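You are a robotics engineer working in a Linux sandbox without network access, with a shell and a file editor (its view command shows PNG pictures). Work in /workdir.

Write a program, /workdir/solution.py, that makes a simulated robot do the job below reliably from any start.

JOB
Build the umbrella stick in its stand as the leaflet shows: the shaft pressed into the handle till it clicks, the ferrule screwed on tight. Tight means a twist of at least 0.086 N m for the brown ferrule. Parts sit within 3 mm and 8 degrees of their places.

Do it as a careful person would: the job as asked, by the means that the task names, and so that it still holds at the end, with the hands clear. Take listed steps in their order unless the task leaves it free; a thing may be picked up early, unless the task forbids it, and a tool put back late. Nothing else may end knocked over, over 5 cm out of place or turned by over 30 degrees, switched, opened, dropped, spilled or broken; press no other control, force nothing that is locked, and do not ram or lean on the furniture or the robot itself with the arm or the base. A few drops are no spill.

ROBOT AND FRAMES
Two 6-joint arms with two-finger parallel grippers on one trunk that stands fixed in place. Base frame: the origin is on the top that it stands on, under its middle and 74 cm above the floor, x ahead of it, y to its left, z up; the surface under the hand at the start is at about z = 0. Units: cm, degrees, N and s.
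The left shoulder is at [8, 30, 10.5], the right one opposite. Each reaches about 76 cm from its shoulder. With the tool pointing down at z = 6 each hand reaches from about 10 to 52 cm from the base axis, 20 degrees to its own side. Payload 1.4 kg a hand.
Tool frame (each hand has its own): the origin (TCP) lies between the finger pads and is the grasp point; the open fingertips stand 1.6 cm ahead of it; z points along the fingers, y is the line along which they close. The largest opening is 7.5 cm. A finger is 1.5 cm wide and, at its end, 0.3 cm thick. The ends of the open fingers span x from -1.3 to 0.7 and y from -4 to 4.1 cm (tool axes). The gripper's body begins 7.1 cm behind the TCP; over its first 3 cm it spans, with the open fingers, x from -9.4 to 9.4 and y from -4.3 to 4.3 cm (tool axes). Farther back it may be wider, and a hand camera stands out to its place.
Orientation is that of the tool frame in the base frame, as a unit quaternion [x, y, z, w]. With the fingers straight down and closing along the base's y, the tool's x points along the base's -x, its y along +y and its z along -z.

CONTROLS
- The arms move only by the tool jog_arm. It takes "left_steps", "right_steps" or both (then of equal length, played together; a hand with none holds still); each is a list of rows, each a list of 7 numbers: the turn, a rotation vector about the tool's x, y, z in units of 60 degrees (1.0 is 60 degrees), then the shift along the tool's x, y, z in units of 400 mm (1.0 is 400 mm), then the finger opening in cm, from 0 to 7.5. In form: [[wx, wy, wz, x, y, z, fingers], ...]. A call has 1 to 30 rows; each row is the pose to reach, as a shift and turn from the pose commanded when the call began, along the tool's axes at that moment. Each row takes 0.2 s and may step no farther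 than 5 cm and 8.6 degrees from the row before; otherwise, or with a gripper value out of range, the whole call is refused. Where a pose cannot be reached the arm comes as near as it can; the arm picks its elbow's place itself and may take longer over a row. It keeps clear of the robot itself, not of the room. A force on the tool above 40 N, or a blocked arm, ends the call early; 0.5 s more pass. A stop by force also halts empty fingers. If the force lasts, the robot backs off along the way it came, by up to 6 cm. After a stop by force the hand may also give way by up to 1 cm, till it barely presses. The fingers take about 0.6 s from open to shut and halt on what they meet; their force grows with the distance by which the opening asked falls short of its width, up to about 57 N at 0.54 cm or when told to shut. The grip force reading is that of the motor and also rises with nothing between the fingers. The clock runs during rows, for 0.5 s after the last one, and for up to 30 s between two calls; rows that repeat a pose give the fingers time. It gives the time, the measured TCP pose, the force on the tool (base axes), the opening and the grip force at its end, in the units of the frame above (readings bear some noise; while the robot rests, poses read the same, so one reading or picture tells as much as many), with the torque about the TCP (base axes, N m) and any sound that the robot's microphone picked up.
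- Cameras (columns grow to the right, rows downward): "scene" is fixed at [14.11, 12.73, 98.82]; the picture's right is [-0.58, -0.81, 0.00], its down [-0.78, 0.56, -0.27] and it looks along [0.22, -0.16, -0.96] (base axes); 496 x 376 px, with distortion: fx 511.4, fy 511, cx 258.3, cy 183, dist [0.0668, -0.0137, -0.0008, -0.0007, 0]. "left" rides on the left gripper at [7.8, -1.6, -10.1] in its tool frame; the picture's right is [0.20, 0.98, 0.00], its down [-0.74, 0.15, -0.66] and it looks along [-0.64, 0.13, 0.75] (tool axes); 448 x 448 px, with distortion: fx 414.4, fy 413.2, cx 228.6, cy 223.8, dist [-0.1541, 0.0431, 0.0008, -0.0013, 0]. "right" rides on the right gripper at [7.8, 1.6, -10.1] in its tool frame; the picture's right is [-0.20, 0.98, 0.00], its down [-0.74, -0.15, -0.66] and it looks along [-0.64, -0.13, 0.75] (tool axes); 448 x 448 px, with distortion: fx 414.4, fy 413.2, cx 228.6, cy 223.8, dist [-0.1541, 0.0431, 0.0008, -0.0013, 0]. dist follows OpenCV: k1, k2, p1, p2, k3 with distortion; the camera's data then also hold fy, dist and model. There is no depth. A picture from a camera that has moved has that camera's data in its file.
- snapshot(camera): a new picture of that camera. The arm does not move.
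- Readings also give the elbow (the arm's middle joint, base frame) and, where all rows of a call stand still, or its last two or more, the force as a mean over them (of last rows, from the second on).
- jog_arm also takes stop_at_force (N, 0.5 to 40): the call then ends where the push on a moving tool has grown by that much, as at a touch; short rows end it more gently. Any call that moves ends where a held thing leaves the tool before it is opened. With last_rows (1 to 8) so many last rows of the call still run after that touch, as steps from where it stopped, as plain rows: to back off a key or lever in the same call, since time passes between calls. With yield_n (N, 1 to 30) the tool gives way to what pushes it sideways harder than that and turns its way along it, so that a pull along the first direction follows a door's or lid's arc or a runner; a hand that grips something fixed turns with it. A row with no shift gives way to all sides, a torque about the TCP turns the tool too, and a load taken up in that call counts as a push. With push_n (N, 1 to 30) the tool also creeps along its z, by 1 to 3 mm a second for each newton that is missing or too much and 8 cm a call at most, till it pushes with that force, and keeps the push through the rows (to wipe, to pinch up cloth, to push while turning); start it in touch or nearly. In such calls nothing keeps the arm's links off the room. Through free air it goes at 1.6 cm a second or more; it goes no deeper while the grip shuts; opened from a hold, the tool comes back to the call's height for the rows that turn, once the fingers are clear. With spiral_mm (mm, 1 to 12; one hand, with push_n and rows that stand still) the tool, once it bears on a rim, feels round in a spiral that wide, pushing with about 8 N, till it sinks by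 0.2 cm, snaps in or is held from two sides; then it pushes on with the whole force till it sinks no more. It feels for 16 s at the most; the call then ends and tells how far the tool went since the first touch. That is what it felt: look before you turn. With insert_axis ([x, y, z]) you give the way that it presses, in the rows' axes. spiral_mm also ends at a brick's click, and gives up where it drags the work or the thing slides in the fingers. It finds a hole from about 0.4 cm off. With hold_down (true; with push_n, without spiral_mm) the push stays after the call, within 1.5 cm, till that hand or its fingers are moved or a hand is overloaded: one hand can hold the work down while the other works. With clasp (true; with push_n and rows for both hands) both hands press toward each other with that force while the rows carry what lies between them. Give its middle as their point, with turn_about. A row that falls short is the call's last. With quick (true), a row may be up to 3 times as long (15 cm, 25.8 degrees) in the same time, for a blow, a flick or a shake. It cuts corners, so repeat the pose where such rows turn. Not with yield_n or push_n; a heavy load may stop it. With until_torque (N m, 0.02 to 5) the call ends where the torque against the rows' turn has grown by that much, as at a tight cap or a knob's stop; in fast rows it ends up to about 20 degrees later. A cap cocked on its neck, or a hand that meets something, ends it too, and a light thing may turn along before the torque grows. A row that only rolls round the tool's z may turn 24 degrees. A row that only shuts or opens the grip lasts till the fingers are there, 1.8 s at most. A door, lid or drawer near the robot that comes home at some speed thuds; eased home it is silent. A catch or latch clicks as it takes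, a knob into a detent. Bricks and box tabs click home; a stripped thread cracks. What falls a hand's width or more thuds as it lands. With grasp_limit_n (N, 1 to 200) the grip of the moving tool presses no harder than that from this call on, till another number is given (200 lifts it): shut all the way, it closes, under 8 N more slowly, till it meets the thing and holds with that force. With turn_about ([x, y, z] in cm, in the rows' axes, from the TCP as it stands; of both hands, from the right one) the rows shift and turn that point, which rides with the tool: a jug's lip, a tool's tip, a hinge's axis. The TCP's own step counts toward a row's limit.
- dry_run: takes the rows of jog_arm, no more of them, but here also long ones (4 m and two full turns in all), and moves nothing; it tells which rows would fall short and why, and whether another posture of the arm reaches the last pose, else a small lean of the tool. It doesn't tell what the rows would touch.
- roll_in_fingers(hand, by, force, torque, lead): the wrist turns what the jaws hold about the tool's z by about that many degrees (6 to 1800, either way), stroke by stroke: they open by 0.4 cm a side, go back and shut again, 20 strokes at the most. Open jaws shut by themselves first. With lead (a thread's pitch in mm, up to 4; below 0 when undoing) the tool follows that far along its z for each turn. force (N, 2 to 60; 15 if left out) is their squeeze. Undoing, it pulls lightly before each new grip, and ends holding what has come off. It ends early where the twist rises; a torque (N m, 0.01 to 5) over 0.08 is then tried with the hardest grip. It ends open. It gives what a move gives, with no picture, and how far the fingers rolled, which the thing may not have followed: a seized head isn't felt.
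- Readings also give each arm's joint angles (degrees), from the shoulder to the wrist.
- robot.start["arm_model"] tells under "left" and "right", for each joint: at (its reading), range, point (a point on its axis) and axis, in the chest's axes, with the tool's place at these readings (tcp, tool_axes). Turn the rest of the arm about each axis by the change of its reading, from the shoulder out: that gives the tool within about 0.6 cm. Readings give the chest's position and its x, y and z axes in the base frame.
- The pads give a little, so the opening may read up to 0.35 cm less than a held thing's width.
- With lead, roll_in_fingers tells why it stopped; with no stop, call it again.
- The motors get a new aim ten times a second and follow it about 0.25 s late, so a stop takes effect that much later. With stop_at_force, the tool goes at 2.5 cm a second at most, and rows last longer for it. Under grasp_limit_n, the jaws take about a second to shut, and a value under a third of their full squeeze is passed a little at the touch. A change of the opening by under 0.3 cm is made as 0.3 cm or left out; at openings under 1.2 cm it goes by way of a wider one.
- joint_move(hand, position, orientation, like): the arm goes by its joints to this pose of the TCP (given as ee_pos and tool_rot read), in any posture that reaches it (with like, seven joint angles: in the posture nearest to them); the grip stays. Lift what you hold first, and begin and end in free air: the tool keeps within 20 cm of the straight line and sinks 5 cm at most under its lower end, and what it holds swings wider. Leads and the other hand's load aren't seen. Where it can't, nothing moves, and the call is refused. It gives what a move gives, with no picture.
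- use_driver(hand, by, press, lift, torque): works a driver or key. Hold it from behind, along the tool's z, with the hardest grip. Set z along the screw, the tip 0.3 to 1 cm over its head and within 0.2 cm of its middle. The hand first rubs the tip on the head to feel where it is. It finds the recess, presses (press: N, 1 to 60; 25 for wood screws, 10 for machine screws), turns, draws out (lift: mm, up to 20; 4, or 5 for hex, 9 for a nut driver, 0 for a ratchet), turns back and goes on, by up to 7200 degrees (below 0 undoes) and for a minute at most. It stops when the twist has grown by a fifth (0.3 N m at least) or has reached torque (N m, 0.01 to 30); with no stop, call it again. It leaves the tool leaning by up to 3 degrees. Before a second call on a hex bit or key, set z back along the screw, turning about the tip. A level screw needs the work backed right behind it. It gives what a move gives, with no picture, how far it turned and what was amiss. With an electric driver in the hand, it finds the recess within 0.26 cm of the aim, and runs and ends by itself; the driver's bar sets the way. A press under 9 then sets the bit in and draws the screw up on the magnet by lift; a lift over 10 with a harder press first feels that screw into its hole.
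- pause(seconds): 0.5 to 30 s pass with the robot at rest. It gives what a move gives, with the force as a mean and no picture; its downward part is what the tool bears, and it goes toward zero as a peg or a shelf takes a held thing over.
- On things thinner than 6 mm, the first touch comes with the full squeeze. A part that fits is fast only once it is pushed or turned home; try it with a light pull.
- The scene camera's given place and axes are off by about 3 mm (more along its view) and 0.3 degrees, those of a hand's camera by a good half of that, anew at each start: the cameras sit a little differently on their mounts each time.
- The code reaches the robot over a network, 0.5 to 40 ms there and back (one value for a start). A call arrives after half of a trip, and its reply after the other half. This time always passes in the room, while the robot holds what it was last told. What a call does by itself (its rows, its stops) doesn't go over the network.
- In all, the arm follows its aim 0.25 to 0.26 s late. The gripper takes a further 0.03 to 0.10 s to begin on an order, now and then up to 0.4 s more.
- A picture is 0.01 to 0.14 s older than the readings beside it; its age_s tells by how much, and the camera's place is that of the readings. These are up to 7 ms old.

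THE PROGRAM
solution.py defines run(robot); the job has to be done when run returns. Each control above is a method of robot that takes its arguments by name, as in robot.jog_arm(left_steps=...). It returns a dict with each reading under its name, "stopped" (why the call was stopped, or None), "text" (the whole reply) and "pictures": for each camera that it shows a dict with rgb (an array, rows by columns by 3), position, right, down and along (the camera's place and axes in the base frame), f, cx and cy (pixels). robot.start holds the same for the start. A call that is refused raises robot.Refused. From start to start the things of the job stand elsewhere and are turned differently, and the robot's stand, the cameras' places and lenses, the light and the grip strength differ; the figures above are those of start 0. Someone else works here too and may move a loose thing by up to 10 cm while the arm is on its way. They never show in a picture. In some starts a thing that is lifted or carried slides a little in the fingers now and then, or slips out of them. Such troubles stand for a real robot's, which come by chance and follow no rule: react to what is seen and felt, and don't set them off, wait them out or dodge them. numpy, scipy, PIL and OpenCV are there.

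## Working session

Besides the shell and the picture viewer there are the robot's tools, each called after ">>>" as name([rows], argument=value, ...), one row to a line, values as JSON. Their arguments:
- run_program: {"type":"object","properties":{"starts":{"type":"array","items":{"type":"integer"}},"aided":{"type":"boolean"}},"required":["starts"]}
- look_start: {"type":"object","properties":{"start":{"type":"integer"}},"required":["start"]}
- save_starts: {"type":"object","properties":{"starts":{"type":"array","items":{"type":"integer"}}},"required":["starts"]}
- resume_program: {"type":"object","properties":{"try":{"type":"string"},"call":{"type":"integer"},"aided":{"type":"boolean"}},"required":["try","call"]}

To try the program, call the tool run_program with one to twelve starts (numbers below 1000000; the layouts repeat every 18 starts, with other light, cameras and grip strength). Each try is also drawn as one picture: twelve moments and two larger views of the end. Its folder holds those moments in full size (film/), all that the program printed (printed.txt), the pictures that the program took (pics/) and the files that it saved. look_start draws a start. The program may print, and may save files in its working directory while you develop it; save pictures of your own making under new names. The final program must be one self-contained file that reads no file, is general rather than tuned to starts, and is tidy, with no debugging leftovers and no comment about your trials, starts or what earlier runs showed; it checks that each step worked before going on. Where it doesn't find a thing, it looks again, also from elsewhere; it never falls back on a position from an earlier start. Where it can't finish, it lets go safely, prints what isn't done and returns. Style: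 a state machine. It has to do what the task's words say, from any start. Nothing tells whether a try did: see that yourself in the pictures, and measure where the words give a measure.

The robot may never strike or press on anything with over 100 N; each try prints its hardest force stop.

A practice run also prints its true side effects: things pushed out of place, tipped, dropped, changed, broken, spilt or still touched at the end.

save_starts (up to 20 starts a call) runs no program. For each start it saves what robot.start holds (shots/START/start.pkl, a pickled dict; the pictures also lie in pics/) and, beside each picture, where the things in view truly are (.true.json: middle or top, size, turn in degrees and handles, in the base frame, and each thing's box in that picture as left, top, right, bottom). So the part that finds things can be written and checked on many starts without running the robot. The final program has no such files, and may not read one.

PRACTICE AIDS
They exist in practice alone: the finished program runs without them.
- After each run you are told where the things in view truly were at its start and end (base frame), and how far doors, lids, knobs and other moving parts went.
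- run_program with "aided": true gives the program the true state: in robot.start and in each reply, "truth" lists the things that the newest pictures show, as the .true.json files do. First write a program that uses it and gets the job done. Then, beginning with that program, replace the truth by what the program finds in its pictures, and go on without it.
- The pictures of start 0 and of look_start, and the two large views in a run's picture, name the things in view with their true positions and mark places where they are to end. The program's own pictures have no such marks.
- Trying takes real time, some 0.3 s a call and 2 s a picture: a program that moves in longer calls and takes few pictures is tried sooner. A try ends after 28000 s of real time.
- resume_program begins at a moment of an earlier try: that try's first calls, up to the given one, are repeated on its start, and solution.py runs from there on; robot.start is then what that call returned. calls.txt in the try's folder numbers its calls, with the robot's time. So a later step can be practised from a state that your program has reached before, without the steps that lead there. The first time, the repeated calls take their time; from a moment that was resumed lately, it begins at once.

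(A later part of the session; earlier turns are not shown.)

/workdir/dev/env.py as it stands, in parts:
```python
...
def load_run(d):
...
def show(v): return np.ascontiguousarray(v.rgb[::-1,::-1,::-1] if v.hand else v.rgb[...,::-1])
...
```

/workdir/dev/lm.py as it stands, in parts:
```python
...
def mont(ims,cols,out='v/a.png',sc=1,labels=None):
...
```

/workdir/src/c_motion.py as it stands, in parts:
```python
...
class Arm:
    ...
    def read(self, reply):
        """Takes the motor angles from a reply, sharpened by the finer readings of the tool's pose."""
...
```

View /workdir/v/a.png

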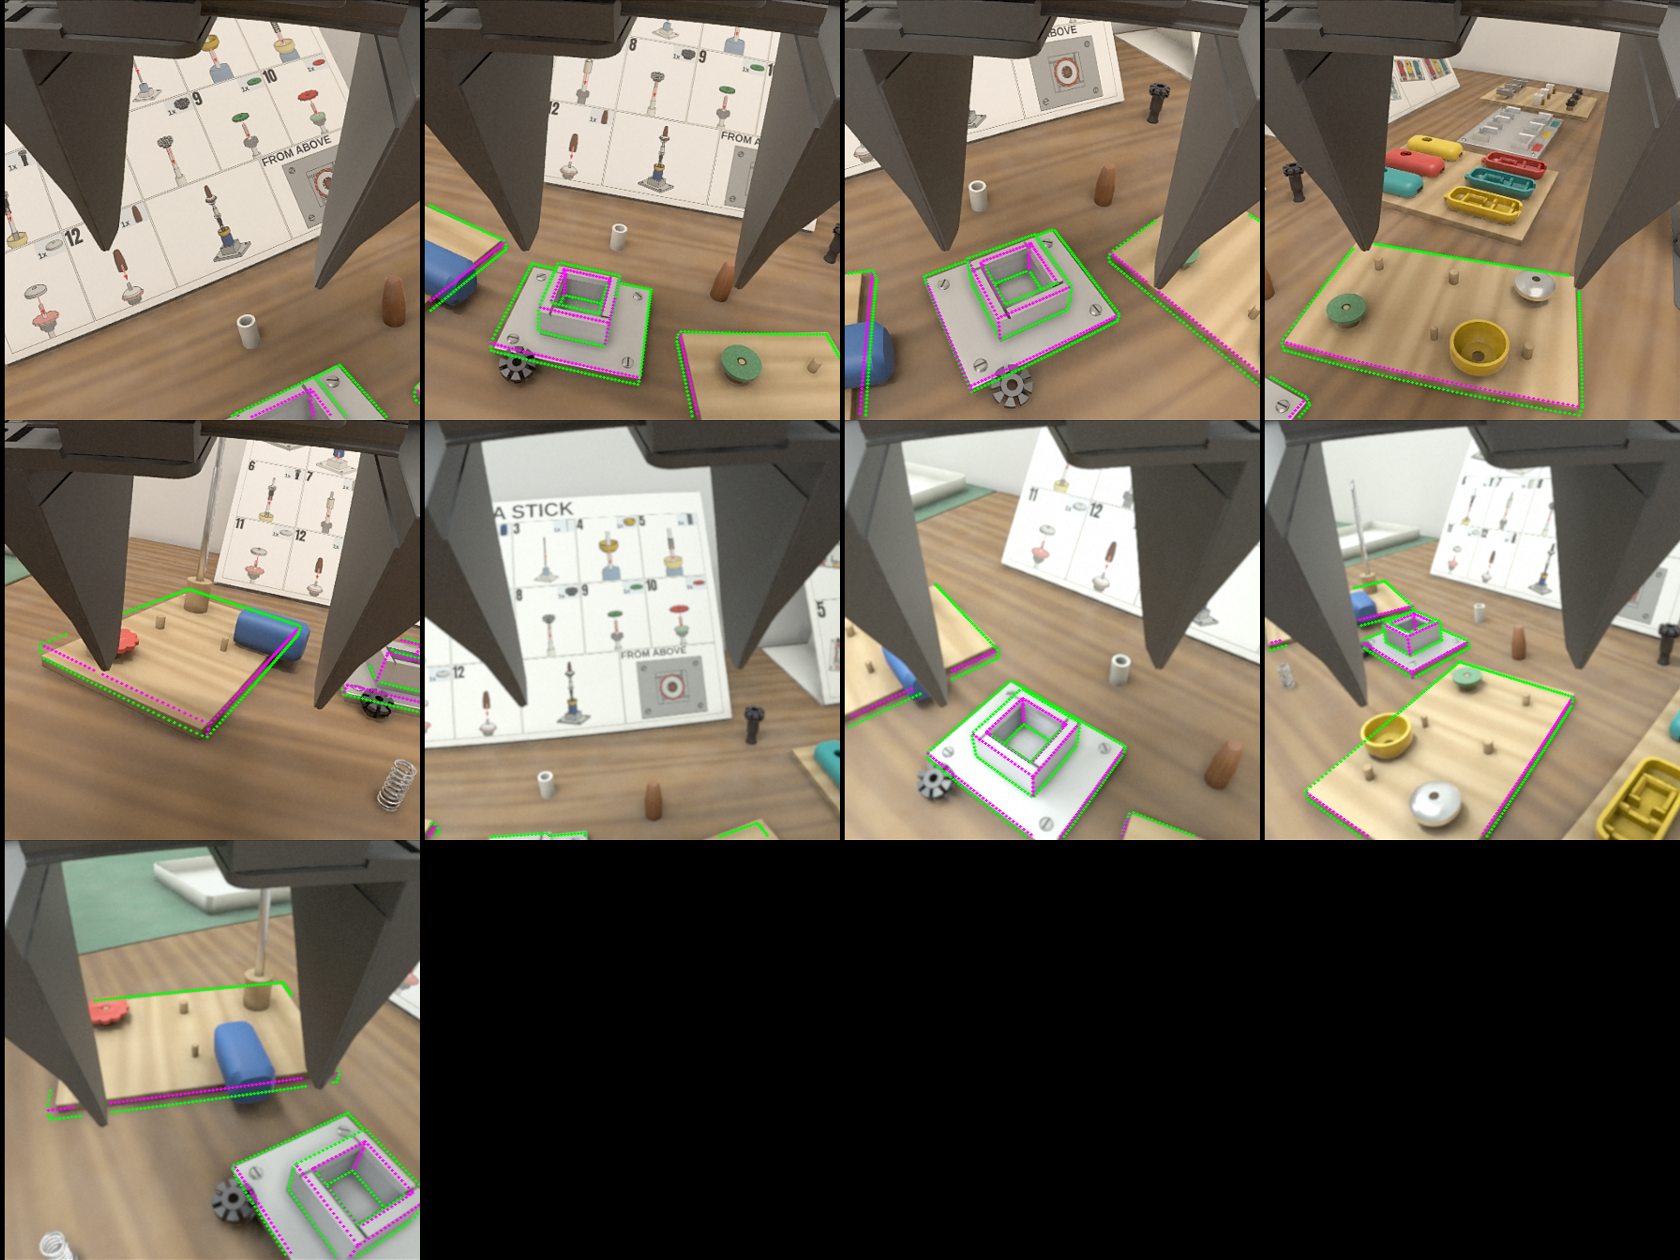

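```bash
cd /workdir && cat src/i_job.py | cut -c1-160
```

```text
# ---------------------------------------------------------------------------------- the job

State = enum.Enum("State", "WAKE SURVEY NEXT FIND PICK SET_ASIDE SEAT INSERT PRESS THREAD SCREW CHECK REGRIP "
                           "RECOVER FINISH")
MOUNTING = {"handle": State.SEAT, "shaft": State.INSERT}
FASTENING = {"shaft": State.PRESS, "ferrule": State.SCREW}
SEEN = collections.defaultdict(lambda: 0.43, ferrule=0.35)       # score from which a part counts as seen on the stand
TIGHT = 0.086               # N m that the ferrule needs
SURPLUS = 0.07              # N m by which the measured twists of the last strokes have to pass that in all
HANDLE_PLAY = 8             # degrees by which screwing turns the handle in its socket
PATIENCE = 11               # troubles that are put up with for one part


class Job:
    """The state machine. Each state is the method of its name and returns the state that follows."""

    def __init__(self, robot):
        self.rig = Rig(robot)
        self.bench = Bench(self.rig)
        self.planner = Planner(self.rig, self.bench)
        self.todo, self.name = list(PARTS), None
        self.arm, self.direct = self.rig.right, True
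        self.target = None
        self.at_stand = self.joined = self.fastened = False
        self.troubles, self.set_asides, self.cramped = (collections.Counter() for _ in range(3))
        self.unseen, self.doubts = set(), []

    def work(self, state=State.WAKE):
        while state is not None:
            self.rig.log("==", state.name, self.name)  #DBG
            self.rig.tag = f"{state.name} {self.name}"  #DBG
            if hasattr(self.rig, "calls"): _checkpoint(self, state)  #DBG
            if STOP_AFTER and STOP_AFTER == (state.name, self.name): return  #DBG
            try:
                state = getattr(self, state.name.lower())()
            except Exception as trouble:
                self.rig.log("TROUBLE", trouble, "" if isinstance(trouble, Trouble) else __import__("traceback").format_exc())  #DBG
                print(f"{(self.name or 'survey').capitalize()}: {trouble}.")
                self.troubles[self.name] += 1
                state = State.RECOVER if self.troubles[self.name] <= PATIENCE else State.FINISH

    # -- getting to know the table

    def wake(self):
        """Lifts both hands straight up, clear of what may stand near them, and finds the stand and the boards."""
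        self.rig.reset()
        self.bench.things.clear()
        first = self.bench.scene()
        for arm in self.rig.arms:
            x, y, z = arm.tool[:3, 3]
            path = [arm.chain.motors(pose([x, y, h], leaning(0, np.interp(h, [13, 16, 25], [0, 14, 40]))), -3)
                    for h in np.linspace(z + 1, 25, 12)]
            if z < 20 and lean_of(arm.tool) < 10:
                self.rig.follow(arm, [q for q in path if q is not None], 1.5)
                self.rig.regain(arm)
        self.rig.obstacles["shaft"] = [prism(pose([35, 0, 0]), (20, 34), top=18.6)]
        self.bench.overview(first)
        self.bench.find_fixtures(thorough=bool(self.troubles))
        return State.SURVEY

    def survey(self):
        """Calibrates the arms and finds every part."""
        bench = self.bench
        bench.calibrate()
        tour = list(bench.views)
        if not bench.find_holder():
            raise Trouble("the shaft is not to be seen")
        for name in SEARCH_ORDER:
            bench.search(name, tour)
        bench.find_clutter()
        return State.NEXT

    def next(self):
        """Chooses the next part; first comes any that lies so that the stick would bar the way to it."""
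        if not self.todo:
            return State.FINISH
        self.name, self.direct = self.todo[0], True
        self.at_stand = self.joined = self.fastened = False
        for name in self.todo[2:] if "shaft" in self.todo else ():
            thing = self.bench.things.get(name)
            if thing and tilt_of(thing) > 20 and not self.set_asides[name] and not self.planner.will_be_free(thing):
                self.set_asides[name] += 1
                if self.planner.grasp(thing, False):
                    self.name, self.direct = name, False
                    break
        return State.PICK if self.name in self.bench.things else State.FIND

    def find(self):
        """Looks for a part that is not where it was: from above first, then with the hands' cameras."""
        bench, name = self.bench, self.name
        bench.overview()
        bench.follow_boards()
        bench.forget(name)
        if name == "shaft" and bench.find_holder() or bench.search(name):
            self.direct = name == self.todo[0]
            bench.find_clutter()
            return State.PICK
        if name not in self.unseen:
            raise Trouble("it is not to be seen")
        return self.take_on_trust()

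    # -- taking a part and putting it down

    def glance(self, view, thing, reach):
        """Corrects a resting part's bearing from one picture. Returns whether the picture shows it."""
        screens = self.bench.screens(thing.name, middle_of(thing))
        before, camera, tilt = thing.place, view.pose, 1.0 if tilt_of(thing) > 3 else 1e-3
        score = [locate([view], thing, (span, span, span), screens)[0] for span in (reach, 0.25)][-1]
        self.rig.log("wall", right_wall([view], thing)) if thing.name in ("spring", "sleeve") else None  #DBG
        score *= right_wall([view], thing) ** 2
        fit([view], {thing: [1e-3, 1e-3, 1e-3, tilt, tilt, 3], view: [1e-3, 1e-3, 1e-3, 0.4, 0.4, 0.4]}, screens)
        shift = carry(camera @ inverse(view.pose), middle_of(thing)) - carry(before, thing.shape.middle)
        shift -= unit(middle_of(thing) - view.eye) * (shift @ unit(middle_of(thing) - view.eye))
        self.rig.log("glance", _record("glance", [view], [thing]), round(score, 2), shift, turn_of(thing.place[:3, :3] @ before[:3, :3].T), _truth(self.rig, thi
        thing.place = moved(thing.place, carry(before, thing.shape.middle) + shift - middle_of(thing))
        return score > 0.14

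    def make_room(self, thing):
        """Turns to the nearest loose neighbour of a part that no hand can get at."""
        near = [(norm(middle_of(other) - middle_of(thing)), name) for name, other in self.bench.things.items()
                if name in self.todo and name not in (thing.name, "shaft", *DISCS) and self.set_asides[name] < 2]
        for distance, name in sorted(near):
            if distance < 12 and self.planner.grasp(self.bench.things[name], False):
                self.set_asides[name] += 1
                self.name, self.direct = name, False
                return State.PICK
        self.bench.forget(thing.name)
        self.cramped[thing.name] += 1
        raise Trouble("no hand can get at it")

    def pick(self):
        """Takes the part: so that it can be mounted if that can be done, or else so as to set it aside."""
        rig, name = self.rig, self.name
        thing, part = self.bench.things[name], PARTS[name]
        least, self.at_stand = max(0.1 - 0.2 * self.cramped[name], -0.5), self.bench.is_mounted(thing)
        rig.leeway = min(0.6 * self.cramped[name], 1.8)
        grasp = self.planner.grasp(thing, self.direct, least)
        if grasp is None and self.direct:
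            grasp, self.direct = self.planner.grasp(thing, False, least), False
        if grasp is None:
            return self.make_room(thing)
        arm = self.arm = grasp.arm
        rig.log("grasp", arm.hand, self.direct, grasp.approach, "lean %.0f world %.0f az %.0f open %.1f" % (lean_of(grasp.hold), lean_of(thing.place @ grasp.hol
        self.bench.park(rig.other(arm))
        rig.set_grip(arm, grasp.approach)
        rig.travel(arm, arm.chain.motors(moved(thing.place @ grasp.hold, grasp.rise), 0.5))
        expected, views = middle_of(thing), []
        for share, reach in ((0.7, 0.6), (0.35, 0.5)):
            rig.slide(arm, moved(thing.place @ grasp.hold, share * grasp.rise), 0.8)
            views.append(rig.snapshot(arm))
            if not (self.glance(views[-1], thing, reach) and norm(middle_of(thing) - expected) < 1.3 or self.at_stand):
                self.bench.misses[name].append(expected)
                raise Trouble("it is not where it was seen")
            if arm.grip > grasp.opening:
                rig.set_grip(arm, grasp.opening)
        if name in CAPSIZING and self.troubles[name] and not self.at_stand and is_other_way_up(views, thing):
            thing.place = moved(thing.place, UP * (expected - middle_of(thing))) @ turning_over(thing)
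            rig.draw(arm, grasp.rise, 0.8)
            return self.pick_again()
        goal = thing.place @ grasp.hold
        rig.slide(arm, goal, 0.5)
        rig.settle(arm, goal, TIP, (0.12, 0.12, 1.5, 2.0), tries=8)
        if self.bench.lies_flat(thing):
            self.sink(0.45, arm.tool[:3, 3])
        rig.squeeze(arm, part.squeeze)
        rig.log("gripped", arm.opening, STATES[-1][1][arm.hand][4])  #DBG
        if abs(arm.opening - part.width + 0.05) > 0.3:
            raise Trouble("the fingers did not close on it")
        held = arm.load = Thing(name, inverse(arm.tool) @ thing.place, arm)
        axis = held.place[:3, 2]
        held.place = moved(held.place, rotation=swing(axis, axis * [1, 0, 1]), about=carry(held.place, UP * part.grip))
        held.place[1, 3] = 0
        self.bench.forget(name)
        self.unseen.discard(name)
        rig.draw(arm, LIFT[name] * UP, 0.6)
        view = rig.snapshot(arm)  #DBG
        rig.log("lifted", _record("lifted", [view], [held]), arm.opening, round(locate([view], held.at(held.place), (0.4, 0.2, 0.4))[0], 2), _truth(rig, name)) 
        self.check_hold()
        return MOUNTING.get(name, State.THREAD) if self.direct else State.SET_ASIDE

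    def pick_again(self):
        self.troubles[self.name] += 1
        self.direct = self.name == self.todo[0]
        return State.PICK if self.troubles[self.name] <= PATIENCE else State.FINISH

    def check_hold(self):
        if self.arm.opening < max(PARTS[self.name].width - 0.9, 0.35):
            self.arm.load = None
            raise Trouble("it slipped out of the fingers")

    def let_go(self, spare=1.4):
        """Opens the fingers and draws the hand away: backward from the stand, upward from the table."""
        rig, arm = self.rig, self.arm
        rig.set_grip(arm, min(OPEN, PARTS[self.name].width + spare))
        arm.load, tool = None, arm.tool
        rig.draw(arm, backward(tool) if self.at_stand else 4.5 * UP - 2 * tool[:3, 2], 0.8)

    def put_down(self):
        """Sets the held part on a free spot of the table, and returns that spot."""
        rig, arm = self.rig, self.arm
        place = self.planner.resting_place(arm)
        goal = release_pose(arm.load, place)
        rig.log("resting place", place[:3, 3], place[:3, 2], lean_of(goal))  #DBG
        self.bench.park(rig.other(arm))
        self.bench.mind_clutter(place[:3, 3])
        rig.travel(arm, arm.chain.motors(moved(goal, 6 * UP), 0.5))
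        self.at_stand = False
        self.check_hold()
        rig.slide(arm, moved(goal, 0.8 * UP), 0.6)
        rig.slide(arm, moved(goal, -0.2 * UP), 0.3, learn=False)
        self.let_go()
        self.bench.note(self.name, Thing(self.name, place))
        return middle_of(self.bench.things[self.name])

    def set_aside(self):
        """Puts the part where it is easier to take, and looks at how it has come to rest."""
        bench, name = self.bench, self.name
        self.set_asides[name] += 1
        if self.set_asides[name] > PATIENCE:
            return State.FINISH
        point = self.put_down()
        bench.views, bench.tried = [], []
        score, thing = bench.verify(name, point, True)
        if score < LIKENESS[name]:
            raise Trouble("it did not stay where it was put")
        bench.note(name, thing)
        return State.NEXT

    # -- bringing a part to the stand

    def mounted(self, *more):
        """The things that are in the stand, and some more, each where it belongs."""
        stand = self.bench.things["stand"].place
        return [Thing(name, stand @ pose(UP * part.seat))
                for name, part in PARTS.items() if name not in self.todo or name in more]

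    def built(self):
        """What the next part goes into or onto, as one thing with the stand's frame."""
        stand, names = self.bench.things["stand"], [thing.name for thing in self.mounted()]
        names = [name for name in names[1:] if name != "spring"] or names
        lofts = [loft + UP * PARTS[name].seat for name in names for loft in SHAPES[name].lofts]
        return Thing("stand", stand.place, shape=Shape(*(lofts or stand.shape.lofts)))

    def foot(self):
        return (self.arm.tool @ self.arm.load.place)[:3, 3]

    def height(self):
        """How high the held part's foot is in the stand."""
        return carry(inverse(self.target.place), self.foot())[2]

    def mate(self, level, offset=(0, 0, 0)):
        """The tool pose that has the held part in line with the target, its foot at a level."""
        held, target = self.arm.load, self.target.place
        now = (self.arm.tool @ held.place)[:3, :3]
        rotation = swing(now[:, 2], target[:3, 2]) @ now
        if self.name == "handle":
            rotation = spin(2, wrap(heading(target[:3, 0]) - heading(rotation[:, 0]), 90)) @ rotation
        return pose(carry(target, UP * level) + offset, rotation) @ inverse(held.place)

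    def bring(self):
        """Carries the part over the stand, and sets the other hand's camera to watch it meet its target."""
        rig, arm, helper, level = self.rig, self.arm, self.rig.other(self.arm), MOUTHS[self.name]
        self.target, hold = self.built(), inverse(arm.load.place)
        self.bench.mind_clutter(self.target.place[:3, 3])
        stances = (self.planner.stance(arm, self.name, hold, caution) for caution in (1.0, 0.4))
        stance = next((stance for stance in stances if stance is not None), None)
        if stance is None:
            self.direct = False
            raise Trouble("it sits in the fingers so that it cannot be brought to the stand")
        rig.travel(arm, arm.chain.motors(moved(stance, UP * (level + HOVER[self.name])) @ hold, 0.5))
        self.check_hold()
        self.at_stand = True
        working = arm.chain.motors(moved(stance, UP * level) @ hold, 0.5)
        bearing, point = azimuth_of(stance @ hold) - 90 * arm.chain.side, stance[:3, 3] + UP * (level + 0.5)
        helper.grip = OPEN
        rig.travel(helper, self.bench.vantage(helper, point, bearing, 50 if level > 10 else 38, 20, working)[1])
        for gap in np.arange(HOVER[self.name] - 1.6, 0, -2.3):
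            self.measure(0.8)
            rig.slide(arm, self.mate(level + gap), 0.5)

    def measure(self, reach=0.3):
        """Finds the held part and its target in both hands' pictures."""
        rig, held, target = self.rig, self.arm.load, self.target
        self.check_hold()
        views = [rig.snapshot(self.arm), rig.snapshot(rig.other(self.arm))]
< truncated lines 288-296 >
...")

    def course(self, point):
        """How a point of the hand moves for each cm that it rises by the shoulder alone."""
        way = self.arm.chain.twists(self.arm.links, point)[:3, 1]
        return way / way[2]

    def line_up(self, level, gap, play, offset):
        """Brings the foot to a gap over a level, so that sinking by the shoulder alone takes it into its target.

        A part that will not go there rests on something, and is lifted for a better look.
        """
        arm = self.arm
        within = np.array([play, 0.6 * gap, 1.3, 1.5 if self.name == "handle" else 10])
        for attempt in range(5):
            self.measure(0.6 if attempt == 0 else 0.3)
            course, foot = self.course(self.foot()), arm.load.place[:3, 3]
            goal = self.mate(level, offset + gap * course)
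            if self.rig.settle(arm, goal, foot, within * (1.3 + 0.15 * attempt), course, 0) <= 1:
                return
            if self.rig.settle(arm, goal, foot, within, course, 8) > 7:
                self.rig.slide(arm, moved(arm.tool, 1.8 * UP), 0.4, learn=False)

    def sink(self, depth, point):
        """Lowers a point of the hand by the shoulder alone, which moves it straighter than all joints together do."""
        arm = self.arm
        q = arm.q  #DBG
        aims, slope = np.tile(arm.q + arm.rest, (6, 1)), arm.chain.twists(arm.links, point)[2, 1]
        aims[:, 1] = arm.q[1] + arm.lag[1, 1] - depth / slope * np.array([0.3, 0.55, 0.8, 1, 1, 1])
        self.rig.send(arm, aims)
        self.rig.log("sank", round(depth, 2), "dq", arm.q - q, arm.force)  #DBG

    def enter(self, level, play):
        """Gets the part's foot past an edge at a level; when it catches, lifts it and aims anew, a little beside."""
        for attempt in range(6):
            offset = 0.5 * play * min(attempt, 4) * spin(2, 137 * attempt)[:, 0]
            self.line_up(level, 0.45 if self.name in ("shaft", "spring") else 0.33, play, offset)
            upright = self.target.place
            self.sink(self.height() - level + 0.85, self.foot())
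            self.measure(0.8)
            height, beside = self.height(), norm(carry(inverse(self.target.place), self.foot())[:2])
            self.target.place = upright
            self.rig.log("enter", attempt, "depth %.2f beside %.2f" % (level - height, beside))  #DBG
            if height < level - 0.35 and (beside < 0.33 or self.joined):
                self.joined = True
                return True
            self.rig.slide(self.arm, self.mate(level + 0.55), 0.3, learn=False)
        return False

    def lower(self, level):
        """Leads the part down along its target step by step; where it binds, tries again a little beside."""
        rig, binds = self.rig, 0
        while self.height() > level + 0.35 and binds < 4:
            start, upright = self.height(), self.target.place
            goal = max(level, start - (1.2 if binds else 1.8))
            rig.slide(self.arm, self.mate(goal), 0.4, learn=False)
            rig.log("lowered", "%.2f for %.2f" % (self.height(), goal), carry(inverse(upright), self.foot())[:2])  #DBG
            if self.height() > goal + min(0.6, 0.6 * (start - goal)):
                binds += 1
                self.measure(0.8)
                self.joined = self.height() < MOUTHS[self.name] - 0.6
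                self.target.place = upright
                if not self.joined:
                    raise Trouble("it catches at the very start")
                relieved = self.mate(self.height() + 0.3, 0.12 * spin(2, 137 * binds)[:, 0])
                rig.slide(self.arm, relieved, 0.3, learn=False)
                rig.settle(self.arm, relieved, self.arm.load.place[:3, 3], (0.1, 0.2, 1.3, 3.0), tries=5)

    # -- mounting

    def seat(self):
        """Sets the handle into the stand's socket."""
        self.bring()
        if not self.enter(SOCKET_RIM, 0.08):
            raise Trouble("it does not go into the socket")
        self.lower(PARTS["handle"].seat - 0.1)
        self.let_go()
        return State.CHECK

    def insert(self):
        """Stands the shaft in the handle's hole."""
        self.bring()
        if not self.enter(HANDLE_TOP, 0.05):
            raise Trouble("it does not go into the handle")
        self.lower(PARTS["shaft"].seat + 0.1)
        self.rig.set_grip(self.arm, 3.0)
        self.arm.load = None
        return State.PRESS

    def press(self):
        """Takes the shaft higher up with the hand nearly upright, and presses it straight down till it clicks."""
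        rig, arm, base = self.rig, self.arm, self.target.place[:3, 3]
        azimuth = heading(base - arm.chain.base)
        tools = [pose(base + UP * z - leaning(azimuth, lean) @ (0, 0, 0.3), leaning(azimuth, lean))
                 for z, lean in ((12.3, 55), (14.8, 40), (14.8, 28), (14.0, 15))]
        for tool in tools[:-1]:
            rig.slide(arm, tool, 1.0)
        rig.heard = ""
        for strongest in (24, 30, 36):
            rig.slide(arm, tools[-1], 1.0)
            rig.settle(arm, tools[-1], within=(0.12, 0.3, 1.0, 3.0), tries=5)
            rig.squeeze(arm, 200)
            if arm.opening < 0.4:
                raise Trouble("it does not stand in the handle")
            q, top = arm.q, arm.tool[2, 3]
            per_newton = -deg(arm.chain.twists(arm.links, base + 5 * UP)[2]) / 100 / STIFFNESS
            for force in np.linspace(6, strongest, 6):
                aim = q + arm.rest + per_newton * force
                rig.send(arm, [(arm.aim + aim) / 2, aim, aim])
                rig.log("press", force, (top - arm.tool[2, 3]).round(2), arm.force)  #DBG
                if rig.clicked() or arm.tool[2, 3] < top - 1.0:
                    break
            rig.send(arm, np.linspace(arm.aim, arm.q + arm.rest, 5)[1:])
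            rig.set_grip(arm, 3.0)
            if rig.clicked():
                break
        else:
            self.doubts.append("the shaft gave no click")
        self.fastened = True
        for tool in tools[-2:0:-1]:
            rig.slide(arm, tool, 1.0)
        self.let_go(2.2)
        return State.CHECK

    def thread(self):
        """Puts a part over the shaft's tip and leads it down as far as the hand can follow."""
        part = PARTS[self.name]
        self.bring()
        if not self.enter(SHAFT_TIP, 0.05 if part.seat > SHAFT_STEP else 0.07):
            raise Trouble("it does not go over the tip")
        if self.name == "ferrule":
            self.rig.set_grip(self.arm, 3.8)
            self.arm.load = None
            return State.SCREW
        if part.seat < SHAFT_STEP:
            self.lower(SHAFT_STEP + 0.6)
        if part.seat > SHAFT_STEP or self.enter(SHAFT_STEP, 0.04):
            room = 7.1 / max(np.cos(rad(lean_of(self.arm.tool))), 0.1)
            self.lower(max(part.seat + 0.8, SHAFT_TIP - room - part.grip, 10.0))
        self.let_go()
        return State.CHECK

    def swing_round(self, azimuth, speed, sink=0.0):
        """Swings the hand about the stick's axis, to an azimuth that counts from the line to its shoulder."""
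        arm, centre = self.arm, carry(self.target.place, UP * (PARTS["ferrule"].seat + 0.1 - sink))
        radial = heading(centre - arm.chain.base)
        now = wrap(azimuth_of(arm.tool) - radial)
        path = [arm.chain.motors(pose(centre) @ hold_on("ferrule", radial + a, 40), 0)
                for a in np.linspace(now, azimuth, int(abs(azimuth - now) / 5) + 2)[1:]]
        if any(q is None for q in path):
            raise Trouble("the hand cannot swing round the stick")
        self.rig.follow(arm, path, speed, learn=False)
        return arm.torque[2] + np.cross(arm.tool[:3, 3] - centre, arm.force)[2] / 100

    def stroke(self, squeeze, stops=(10, -10, -30, -45)):
        """Turns the ferrule on by a quarter, unless it slips in the fingers. Returns the mean torque at some stops."""
        self.swing_round(45, 4.0)
        self.rig.squeeze(self.arm, squeeze)
        if self.arm.opening < 1.0:
            self.joined = False
            raise Trouble("it is not on the tip")
        torques = [self.swing_round(azimuth, 3.0, 0.35) for azimuth in stops]
        self.rig.snapshot(self.arm) if len(stops) > 1 else None  #DBG
        self.rig.log("stroke", squeeze, np.array(torques), np.mean(torques).round(3), STATES[-1][1][self.arm.hand][4], _truth(self.rig, "ferrule"), _truth(self.
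        self.rig.set_grip(self.arm, 3.8)
        return np.mean(torques)

    def screw(self):
        """Screws the ferrule on. The fingers limit the torque; the twist is what they bear beyond free running."""
        rig, arm = self.rig, self.arm
        self.bench.park(rig.other(arm))
        foot = carry(self.target.place, UP * (PARTS["ferrule"].seat + 0.4))
        rig.slide(arm, pose(foot) @ hold_on("ferrule", azimuth_of(arm.tool), 40))
        for _ in range(9):
            self.stroke(8, [-45])
        free = np.mean([self.stroke(8) for _ in range(4)])
        squeeze, twists, surplus = 36, [0.0], 0.0
        while surplus < SURPLUS and len(twists) < 24:
            twists.append(self.stroke(squeeze) - free)
            surplus = max(0.0, surplus + twists[-1] - TIGHT)
            if min(twists[-2:]) > 0.05 and np.mean(twists[-2:]) < TIGHT + SURPLUS / 5:
                squeeze = min(squeeze + 5, 66)
        print(f"Ferrule: twist {max(twists[-2:]):.2f} N m.")
        rig.log("twists", np.array(twists))  #DBG
        if surplus < SURPLUS:
            self.doubts.append("the ferrule did not come tight")
        self.fastened = True
        self.square_handle()
        rig.snapshot(arm), rig.log("turned back", _truth(rig, "ferrule"), _truth(rig, "shaft"))  #DBG
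        self.let_go()
        return State.CHECK

    def square_handle(self):
        """Turns the whole stick back, with a light grip, by the handle's play in the socket."""
        self.swing_round(-HANDLE_PLAY, 4.0)
        self.rig.squeeze(self.arm, 12)
        self.swing_round(0, 0.8, 0.4)

    # -- checking and recovering

    def seen_on_stand(self, views, level):
        """How clearly the best of some pictures shows the part on the stand's axis, its foot at a level."""
        scores = [0.0]
        for view in views:
            stick = self.built()
            thing = Thing(self.name, stick.place @ pose(UP * level))
            stick.shape.middle = UP * level + thing.shape.middle
            locate([view], stick, (0.8, 0.8, 0.3), [thing], edge_chart)
            edges, colour = (locate([view], thing.at(stick.place @ pose(UP * level)), (0.25,) * 3, [stick], charting)[0]
                             for charting in (edge_chart, colour_chart))
            scores.append(edges * colour ** 0.25)
        self.rig.log("on stand", round(level, 2), np.array(scores[1:]), _record("check", views, [thing, stick]), _truth(self.rig, self.name), _truth(self.rig, "
        return max(scores)

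    def check(self):
        """Looks whether the part has reached its seat; one that hangs higher up is taken off and put on again."""
        bench, name, seat = self.bench, self.name, PARTS[self.name].seat
        stand, threaded, self.joined = bench.things["stand"].place, self.joined and name not in MOUNTING, False
        views, bench.views, bench.tried = [self.rig.snapshot(arm) for arm in self.rig.arms], [], []
        self.rig.obstacles["stick"] = [p for thing in self.mounted(name) for p in footprint(thing)]
        seated = self.seen_on_stand(views, seat)
        for _ in range(3):
            if seated < SEEN[name] and bench.look(carry(stand, UP * seat + SHAPES[name].middle), 24, 35):
                seated = max(seated, self.seen_on_stand(bench.views[-1:], seat))
        if seated >= SEEN[name]:
            return State.REGRIP if name in FASTENING and not self.fastened else self.tick_off()
        if self.fastened:
            return self.take_on_trust()
        lowest = seat + 0.6 if name in MOUNTING else max(seat + 0.6, SHAFT_STEP)
        score, level = max((self.seen_on_stand(views + bench.views, level), level)
                           for level in np.arange(lowest, MOUTHS[name] + 0.3, 0.5))
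        if score > (max(seated + 0.08, 0.3) if threaded else SEEN[name]):
            bench.note(name, Thing(name, stand @ pose(UP * level)))
            return self.pick_again()
        self.unseen.add(name)
        raise Trouble("it is not to be seen on the stand")

    def take_on_trust(self):
        self.doubts.append(f"the {self.name} was let go on the stick but not seen there")
        return self.tick_off()

    def tick_off(self):
        self.todo.remove(self.name)
        self.bench.forget(self.name)
        return State.NEXT

    def regrip(self):
        """Brings the open fingers back round a part that stands in its place but is not yet fast."""
        rig, arm = self.rig, self.arm
        foot = carry(self.target.place, UP * (PARTS[self.name].seat + 0.4))
        tool = pose(foot) @ hold_on(self.name, heading(foot - arm.chain.base), 55 if self.name == "shaft" else 40)
        self.bench.park(rig.other(arm))
        rig.set_grip(arm, 3.8)
        rig.travel(arm, arm.chain.motors(moved(tool, backward(tool)), 0.5))
        rig.slide(arm, tool)
        self.joined = True
        return FASTENING[self.name]

    def recover(self):
        """Gets the hand free after a trouble, and chooses how to go on."""
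        arm = self.arm
        if self.name is None:
            for arm in self.rig.arms:
                self.bench.park(arm)
            return State.WAKE
        if arm.load is not None:
            self.check_hold()
        self.bench.park(self.rig.other(arm))
        if arm.load is None or self.joined:
            self.let_go()
            return State.CHECK if self.at_stand and self.name not in self.unseen else State.FIND
        self.rig.draw(arm, 2 * UP, 0.5)
        again = self.direct and (self.troubles[self.name] % 2 or self.name in ("shaft", *DISCS))
        return MOUNTING.get(self.name, State.THREAD) if again else State.SET_ASIDE

    def finish(self):
        """Lets go of whatever is held, takes the hands away, and says what is not done."""
        steps = [self.let_go if self.joined else self.put_down] * (self.arm.load is not None)
        steps += [functools.partial(self.rig.set_grip, self.arm, OPEN)] * (self.arm.grip < 1)
        for step in steps + [functools.partial(self.bench.park, arm) for arm in self.rig.arms]:
            try:
                step()
            except Exception as trouble:
                print(f"Clearing the hands: {trouble}.")
        undone = [f"the {name} is not on the stick" for name in self.todo] + self.doubts
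        print(f"Not done: {'; '.join(undone)}." if undone else "The umbrella stick is built.")


def run(robot):
    # DBG-BEGIN
    try:
        if RESUME:
            job, state = _resume(robot, RESUME)
            return job.work(state)
        return Job(robot).work()
    finally:
        _dump(robot)
    # DBG-END
    Job(robot).work()
```

```bash
cd /workdir && ls runs/038_start421 | head -30; cat > /tmp/m3.py <<'E'
exec(open('/workdir/dev/env.py').read())
s,V,X=load_run('038_start421')
print(X.keys())
for t in s.get('truth',[]): print({k:t[k] for k in t if k in('name','centre','yaw','tilt','foot_top_z','size')})
ims=[cv2.resize(show(V[i]),None,fx=2,fy=2,interpolation=cv2.INTER_CUBIC) for i in (12,23)]
mont(ims,2)
E
python /tmp/m3.py | cut -c1-220 | head -30; cat src/d_calib.py | cut -c1-140
```

```text
calls.txt
ck_0008_SURVEY_None.pkl
ck_0053_FINISH_None.pkl
ck_0053_RECOVER_None.pkl
film
film.png
log.txt
pics
printed.txt
solution.py
spool.bin
views.pkl
dict_keys(['nudges', 'fits', 'states', 'aims'])
{'name': 'square blue handle', 'centre': [34.9, 15.6, 2.4], 'size': [3.0, 3.0, 5.6], 'yaw': 165.0, 'tilt': 90, 'foot_top_z': [0.9, 3.9]}
{'name': 'yellow tip cup', 'centre': [22.7, -8.1, 1.8], 'size': [3.8, 3.8, 1.8], 'yaw': -160.0, 'tilt': 0, 'foot_top_z': [0.9, 2.7]}
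{'name': 'slim runner', 'centre': [49.2, -19.3, 2.2], 'size': [2.3, 2.3, 4.4], 'yaw': -174.0, 'tilt': 0, 'foot_top_z': [0.0, 4.4]}
{'name': 'white stop sleeve', 'centre': [45.0, 3.2, 1.1], 'size': [1.4, 1.4, 2.2], 'yaw': 115.0, 'tilt': 0, 'foot_top_z': [0.0, 2.2]}
{'name': 'top notch', 'centre': [29.9, 7.5, 0.8], 'size': [2.4, 2.4, 1.3], 'yaw': 171.0, 'tilt': 13, 'foot_top_z': [-0.2, 1.7]}
{'name': 'green felt washer', 'centre': [32.5, -7.0, 2.1], 'size': [2.8, 2.8, 0.3], 'yaw': -78.0, 'tilt': 0, 'foot_top_z': [1.9, 2.2]}
{'name': 'red rosette', 'centre': [28.4, 26.7, 2.1], 'size': [3.8, 3.8, 0.3], 'yaw': -106.0, 'tilt': 0, 'foot_top_z': [1.9, 2.2]}
{'name': 'silver top cap', 'centre': [21.0, -15.6, 2.3], 'size': [3.2, 3.2, 0.8], 'yaw': -78.0, 'tilt': 0, 'foot_top_z': [1.9, 2.7]}
{'name': 'short shaft', 'centre': [40.9, 23.2, 9.7], 'size': [0.8, 0.8, 17.5], 'yaw': -106.0, 'tilt': 0, 'foot_top_z': [0.9, 18.4]}
{'name': 'brown ferrule', 'centre': [40.9, -6.5, 1.9], 'size': [1.6, 1.6, 3.8], 'yaw': 28.0, 'tilt': 0, 'foot_top_z': [0.0, 3.8]}
{'name': 'red upper shell', 'centre': [40.8, -31.0, 1.8], 'size': [3.4, 7.8, 1.8], 'yaw': -90.0, 'tilt': 0, 'foot_top_z': [0.9, 2.7]}
{'name': 'teal upper shell', 'centre': [40.8, -25.5, 1.8], 'size': [3.4, 7.8, 1.8], 'yaw': -90.0, 'tilt': 0, 'foot_top_z': [0.9, 2.7]}
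{'name': 'yellow upper shell', 'centre': [40.8, -36.5, 1.8], 'size': [3.4, 7.8, 1.8], 'yaw': -90.0, 'tilt': 0, 'foot_top_z': [0.9, 2.7]}
{'name': 'shell board', 'centre': [35.0, -31.0, 0.5], 'size': [17.0, 22.0, 0.9], 'yaw': -90.0, 'tilt': 0, 'foot_top_z': [0.0, 0.9]}
{'name': 'teal lower shell', 'centre': [29.6, -31.0, 1.7], 'size': [3.4, 8.5, 1.5], 'yaw': -90.0, 'tilt': 0, 'foot_top_z': [0.9, 2.4]}
{'name': 'yellow lower shell', 'centre': [29.6, -25.5, 1.7], 'size': [3.4, 8.5, 1.5], 'yaw': -90.0, 'tilt': 0, 'foot_top_z': [0.9, 2.4]}


# --------------------------------------------------------------------------- self-calibration

def match_views(views):
    """Pairs of rays that show the same spot, for each pair of views."""
    sift, found = cv2.SIFT_create(900, contrastThreshold=0.02, enable_precise_upscale=True), []
    for view in views:
        mask = np.full((view.height, view.width), 255, np.uint8)
        for quad in view.project(carry(view.tools[view.arm.hand], finger_quads(OPEN, 0.5)[:40])):
            cv2.fillConvexPoly(mask, quad.astype(np.int32), 0)
        mask[-view.height // 6:] = 0
        spots, marks = sift.detectAndCompute(cv2.cvtColor(view.rgb, cv2.COLOR_RGB2GRAY), mask)
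        found.append((view.rays([spot.pt for spot in spots]), marks) if len(spots) > 20 else None)
    pairs = []
    for i, j in itertools.combinations(range(len(views)), 2):
        if found[i] is None or found[j] is None or norm(views[i].eye - views[j].eye) < 3:
            continue
        best = np.array([(a.queryIdx, a.trainIdx) for a, b in cv2.BFMatcher().knnMatch(found[i][1], found[j][1], k=2)
                         if a.distance < 0.7 * b.distance
                         and norm(found[i][0][a.queryIdx] - found[j][0][a.trainIdx]) > 0.01])
        best = best[np.bincount(best[:, 1])[best[:, 1]] == 1] if len(best) else best
        if len(best) >= 15:
            a, b = found[i][0][best[:, 0]], found[j][0][best[:, 1]]
            flat = a[:, :2] / a[:, 2:], b[:, :2] / b[:, 2:]
            good = cv2.findEssentialMat(*flat, np.eye(3), cv2.RANSAC, 0.999, 0.0025)[1]
            if good is not None and good.sum() >= 12:
                pairs.append((i, j, a[good[:, 0] > 0], b[good[:, 0] > 0]))
    return pairs


def adjust_arms(arms, views, pairs):
    """Finds the joint offsets and camera mounts with which all matched rays meet. Returns the spots."""
    doubt = np.r_[np.tile(np.repeat([4.0, 0.17], 6), 2), np.tile(0.5 * PLAY + 0.01, len(views))]
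    x = np.zeros(len(doubt))
    for step in range(16):
        for k, arm in enumerate(arms):
            own = x[12 * k:]
            arm.chain.offset, arm.mount = own[:6].copy(), moved(arm.nominal_mount, own[6:9], turn(own[9:12]))
        effects = np.zeros((len(views), 6, len(x)))
        for i, view in enumerate(views):
            k, jitter, chain = 12 * arms.index(view.arm), slice(24 + 6 * i, 30 + 6 * i), view.arm.chain
            links = chain.links(view.motors) + view.slack + x[jitter]
            tool = chain.frames(links)[0]
            view.pose, view.tools[view.arm.hand] = tool @ view.arm.mount, tool
            effects[i, :, k:k + 6] = effects[i, :, jitter] = chain.twists(links, view.eye)
            effects[i, :3, k + 6:k + 9] = effects[i, 3:, k + 9:k + 12] = tool[:3, :3]
        normal, slope, spots = np.diag(doubt ** -2.0), x / doubt ** 2, []
        for i, j, a, b in pairs:
            a, b, base = a @ views[i].pose[:3, :3].T, b @ views[j].pose[:3, :3].T, views[j].eye - views[i].eye
            across, turn_a, turn_b = np.cross(a, b), np.cross(a, np.cross(b, base)), np.cross(b, np.cross(base, a))
            scale = views[i].focal[0] / np.sqrt((turn_a ** 2 + turn_b ** 2).sum(1))
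            miss = across @ base * scale
            weight = 1 / (1 + (miss / max(0.5, 40 * 0.6 ** step)) ** 2)
            rows = np.c_[-across, rad(turn_a), across, rad(turn_b)] * scale[:, None]
            effect = np.vstack([effects[i], effects[j]])
            normal += effect.T @ (rows.T @ (rows * weight[:, None])) @ effect
            slope += effect.T @ (rows.T @ (miss * weight))
            depth = (np.cross(base, b) * across).sum(1) / (across ** 2).sum(1)
            spots.append((views[i].eye + a * depth[:, None])[(abs(miss) < 0.5) & (norm(across, axis=1) > 0.15)])
        x -= np.linalg.solve(normal, slope)
    return np.vstack(spots)


def level_arms(arms, views, fixtures):
    """Tilts and lifts both arms' footing so that their cameras see the stand and the boards lie on the table."""
    seen, shift = [], np.zeros(3)
    for fixture in fixtures:
        expected, fixture.place = fixture.place[:3, 3], moved(fixture.place, shift)
        locate(views, fixture, (3.5, 3.5, 1.5) if not seen else (2, 2, 1.5))
        good = locate(views, fixture, (0.6, 0.6, 0.6))[1]
        shift = shift if seen else fixture.place[:3, 3] - expected
        if len(good) >= 2:
            fit(good, {fixture: [0.5, 0.5, 0.5, 1.5, 1.5, 3]}, spreads=(5, 4, 3, 2, 1.4, 1))
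            seen.append(carry(fixture.place, oblong(*fixture.shape.points[:, :2].max(0), 0)))
    if not seen:
        raise Trouble("the hand cameras saw neither the stand nor a board")
    middle = np.vstack(seen).mean(0)
    normal = np.linalg.svd(np.vstack(seen) - middle)[2][2]
    change = moved(np.eye(4), -UP * middle[2], swing(normal * np.sign(normal[2]), UP), middle)
    for arm in arms:
        arm.chain.base, arm.chain.footing = carry(change, arm.chain.base), change[:3, :3] @ arm.chain.footing
    for view in views:
        view.pose, view.tools = change @ view.pose, {hand: change @ tool for hand, tool in view.tools.items()}
    for fixture in fixtures:
        place = change @ fixture.place
        fixture.place = pose(place[:3, 3] * [1, 1, 0], spin(2, heading(place[:3, 0])))
    return change


def find_leaflet(spots, random):
    """The frame of the leaflet's face (z toward the robot, x to the right from just beyond its left edge), or None."""
    spots = spots[(spots[:, 2] > 3) & (spots[:, 0] > 42) & (spots[:, 0] < 80)]
    if len(spots) < 100:
        return None
    trios = spots[random.integers(len(spots), size=(150, 3))]
    normals = unit(np.cross(trios[:, 1] - trios[:, 0], trios[:, 2] - trios[:, 0]))
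    near = (abs(spots @ normals.T - np.sum(trios[:, 0] * normals, 1)) < 0.4) & (norm(normals, axis=1) > 0.5)
    face = spots[near[:, near.sum(0).argmax()]]
    normal = np.linalg.svd(face - face.mean(0), full_matrices=False)[2][2]
    normal *= -np.sign(normal[0])
    level = unit(np.cross(UP, normal))
    left = np.percentile((face - face.mean(0)) @ level, 0.3) - 5
    return pose(face.mean(0) + level * left, np.c_[level, np.cross(normal, level), normal])
```

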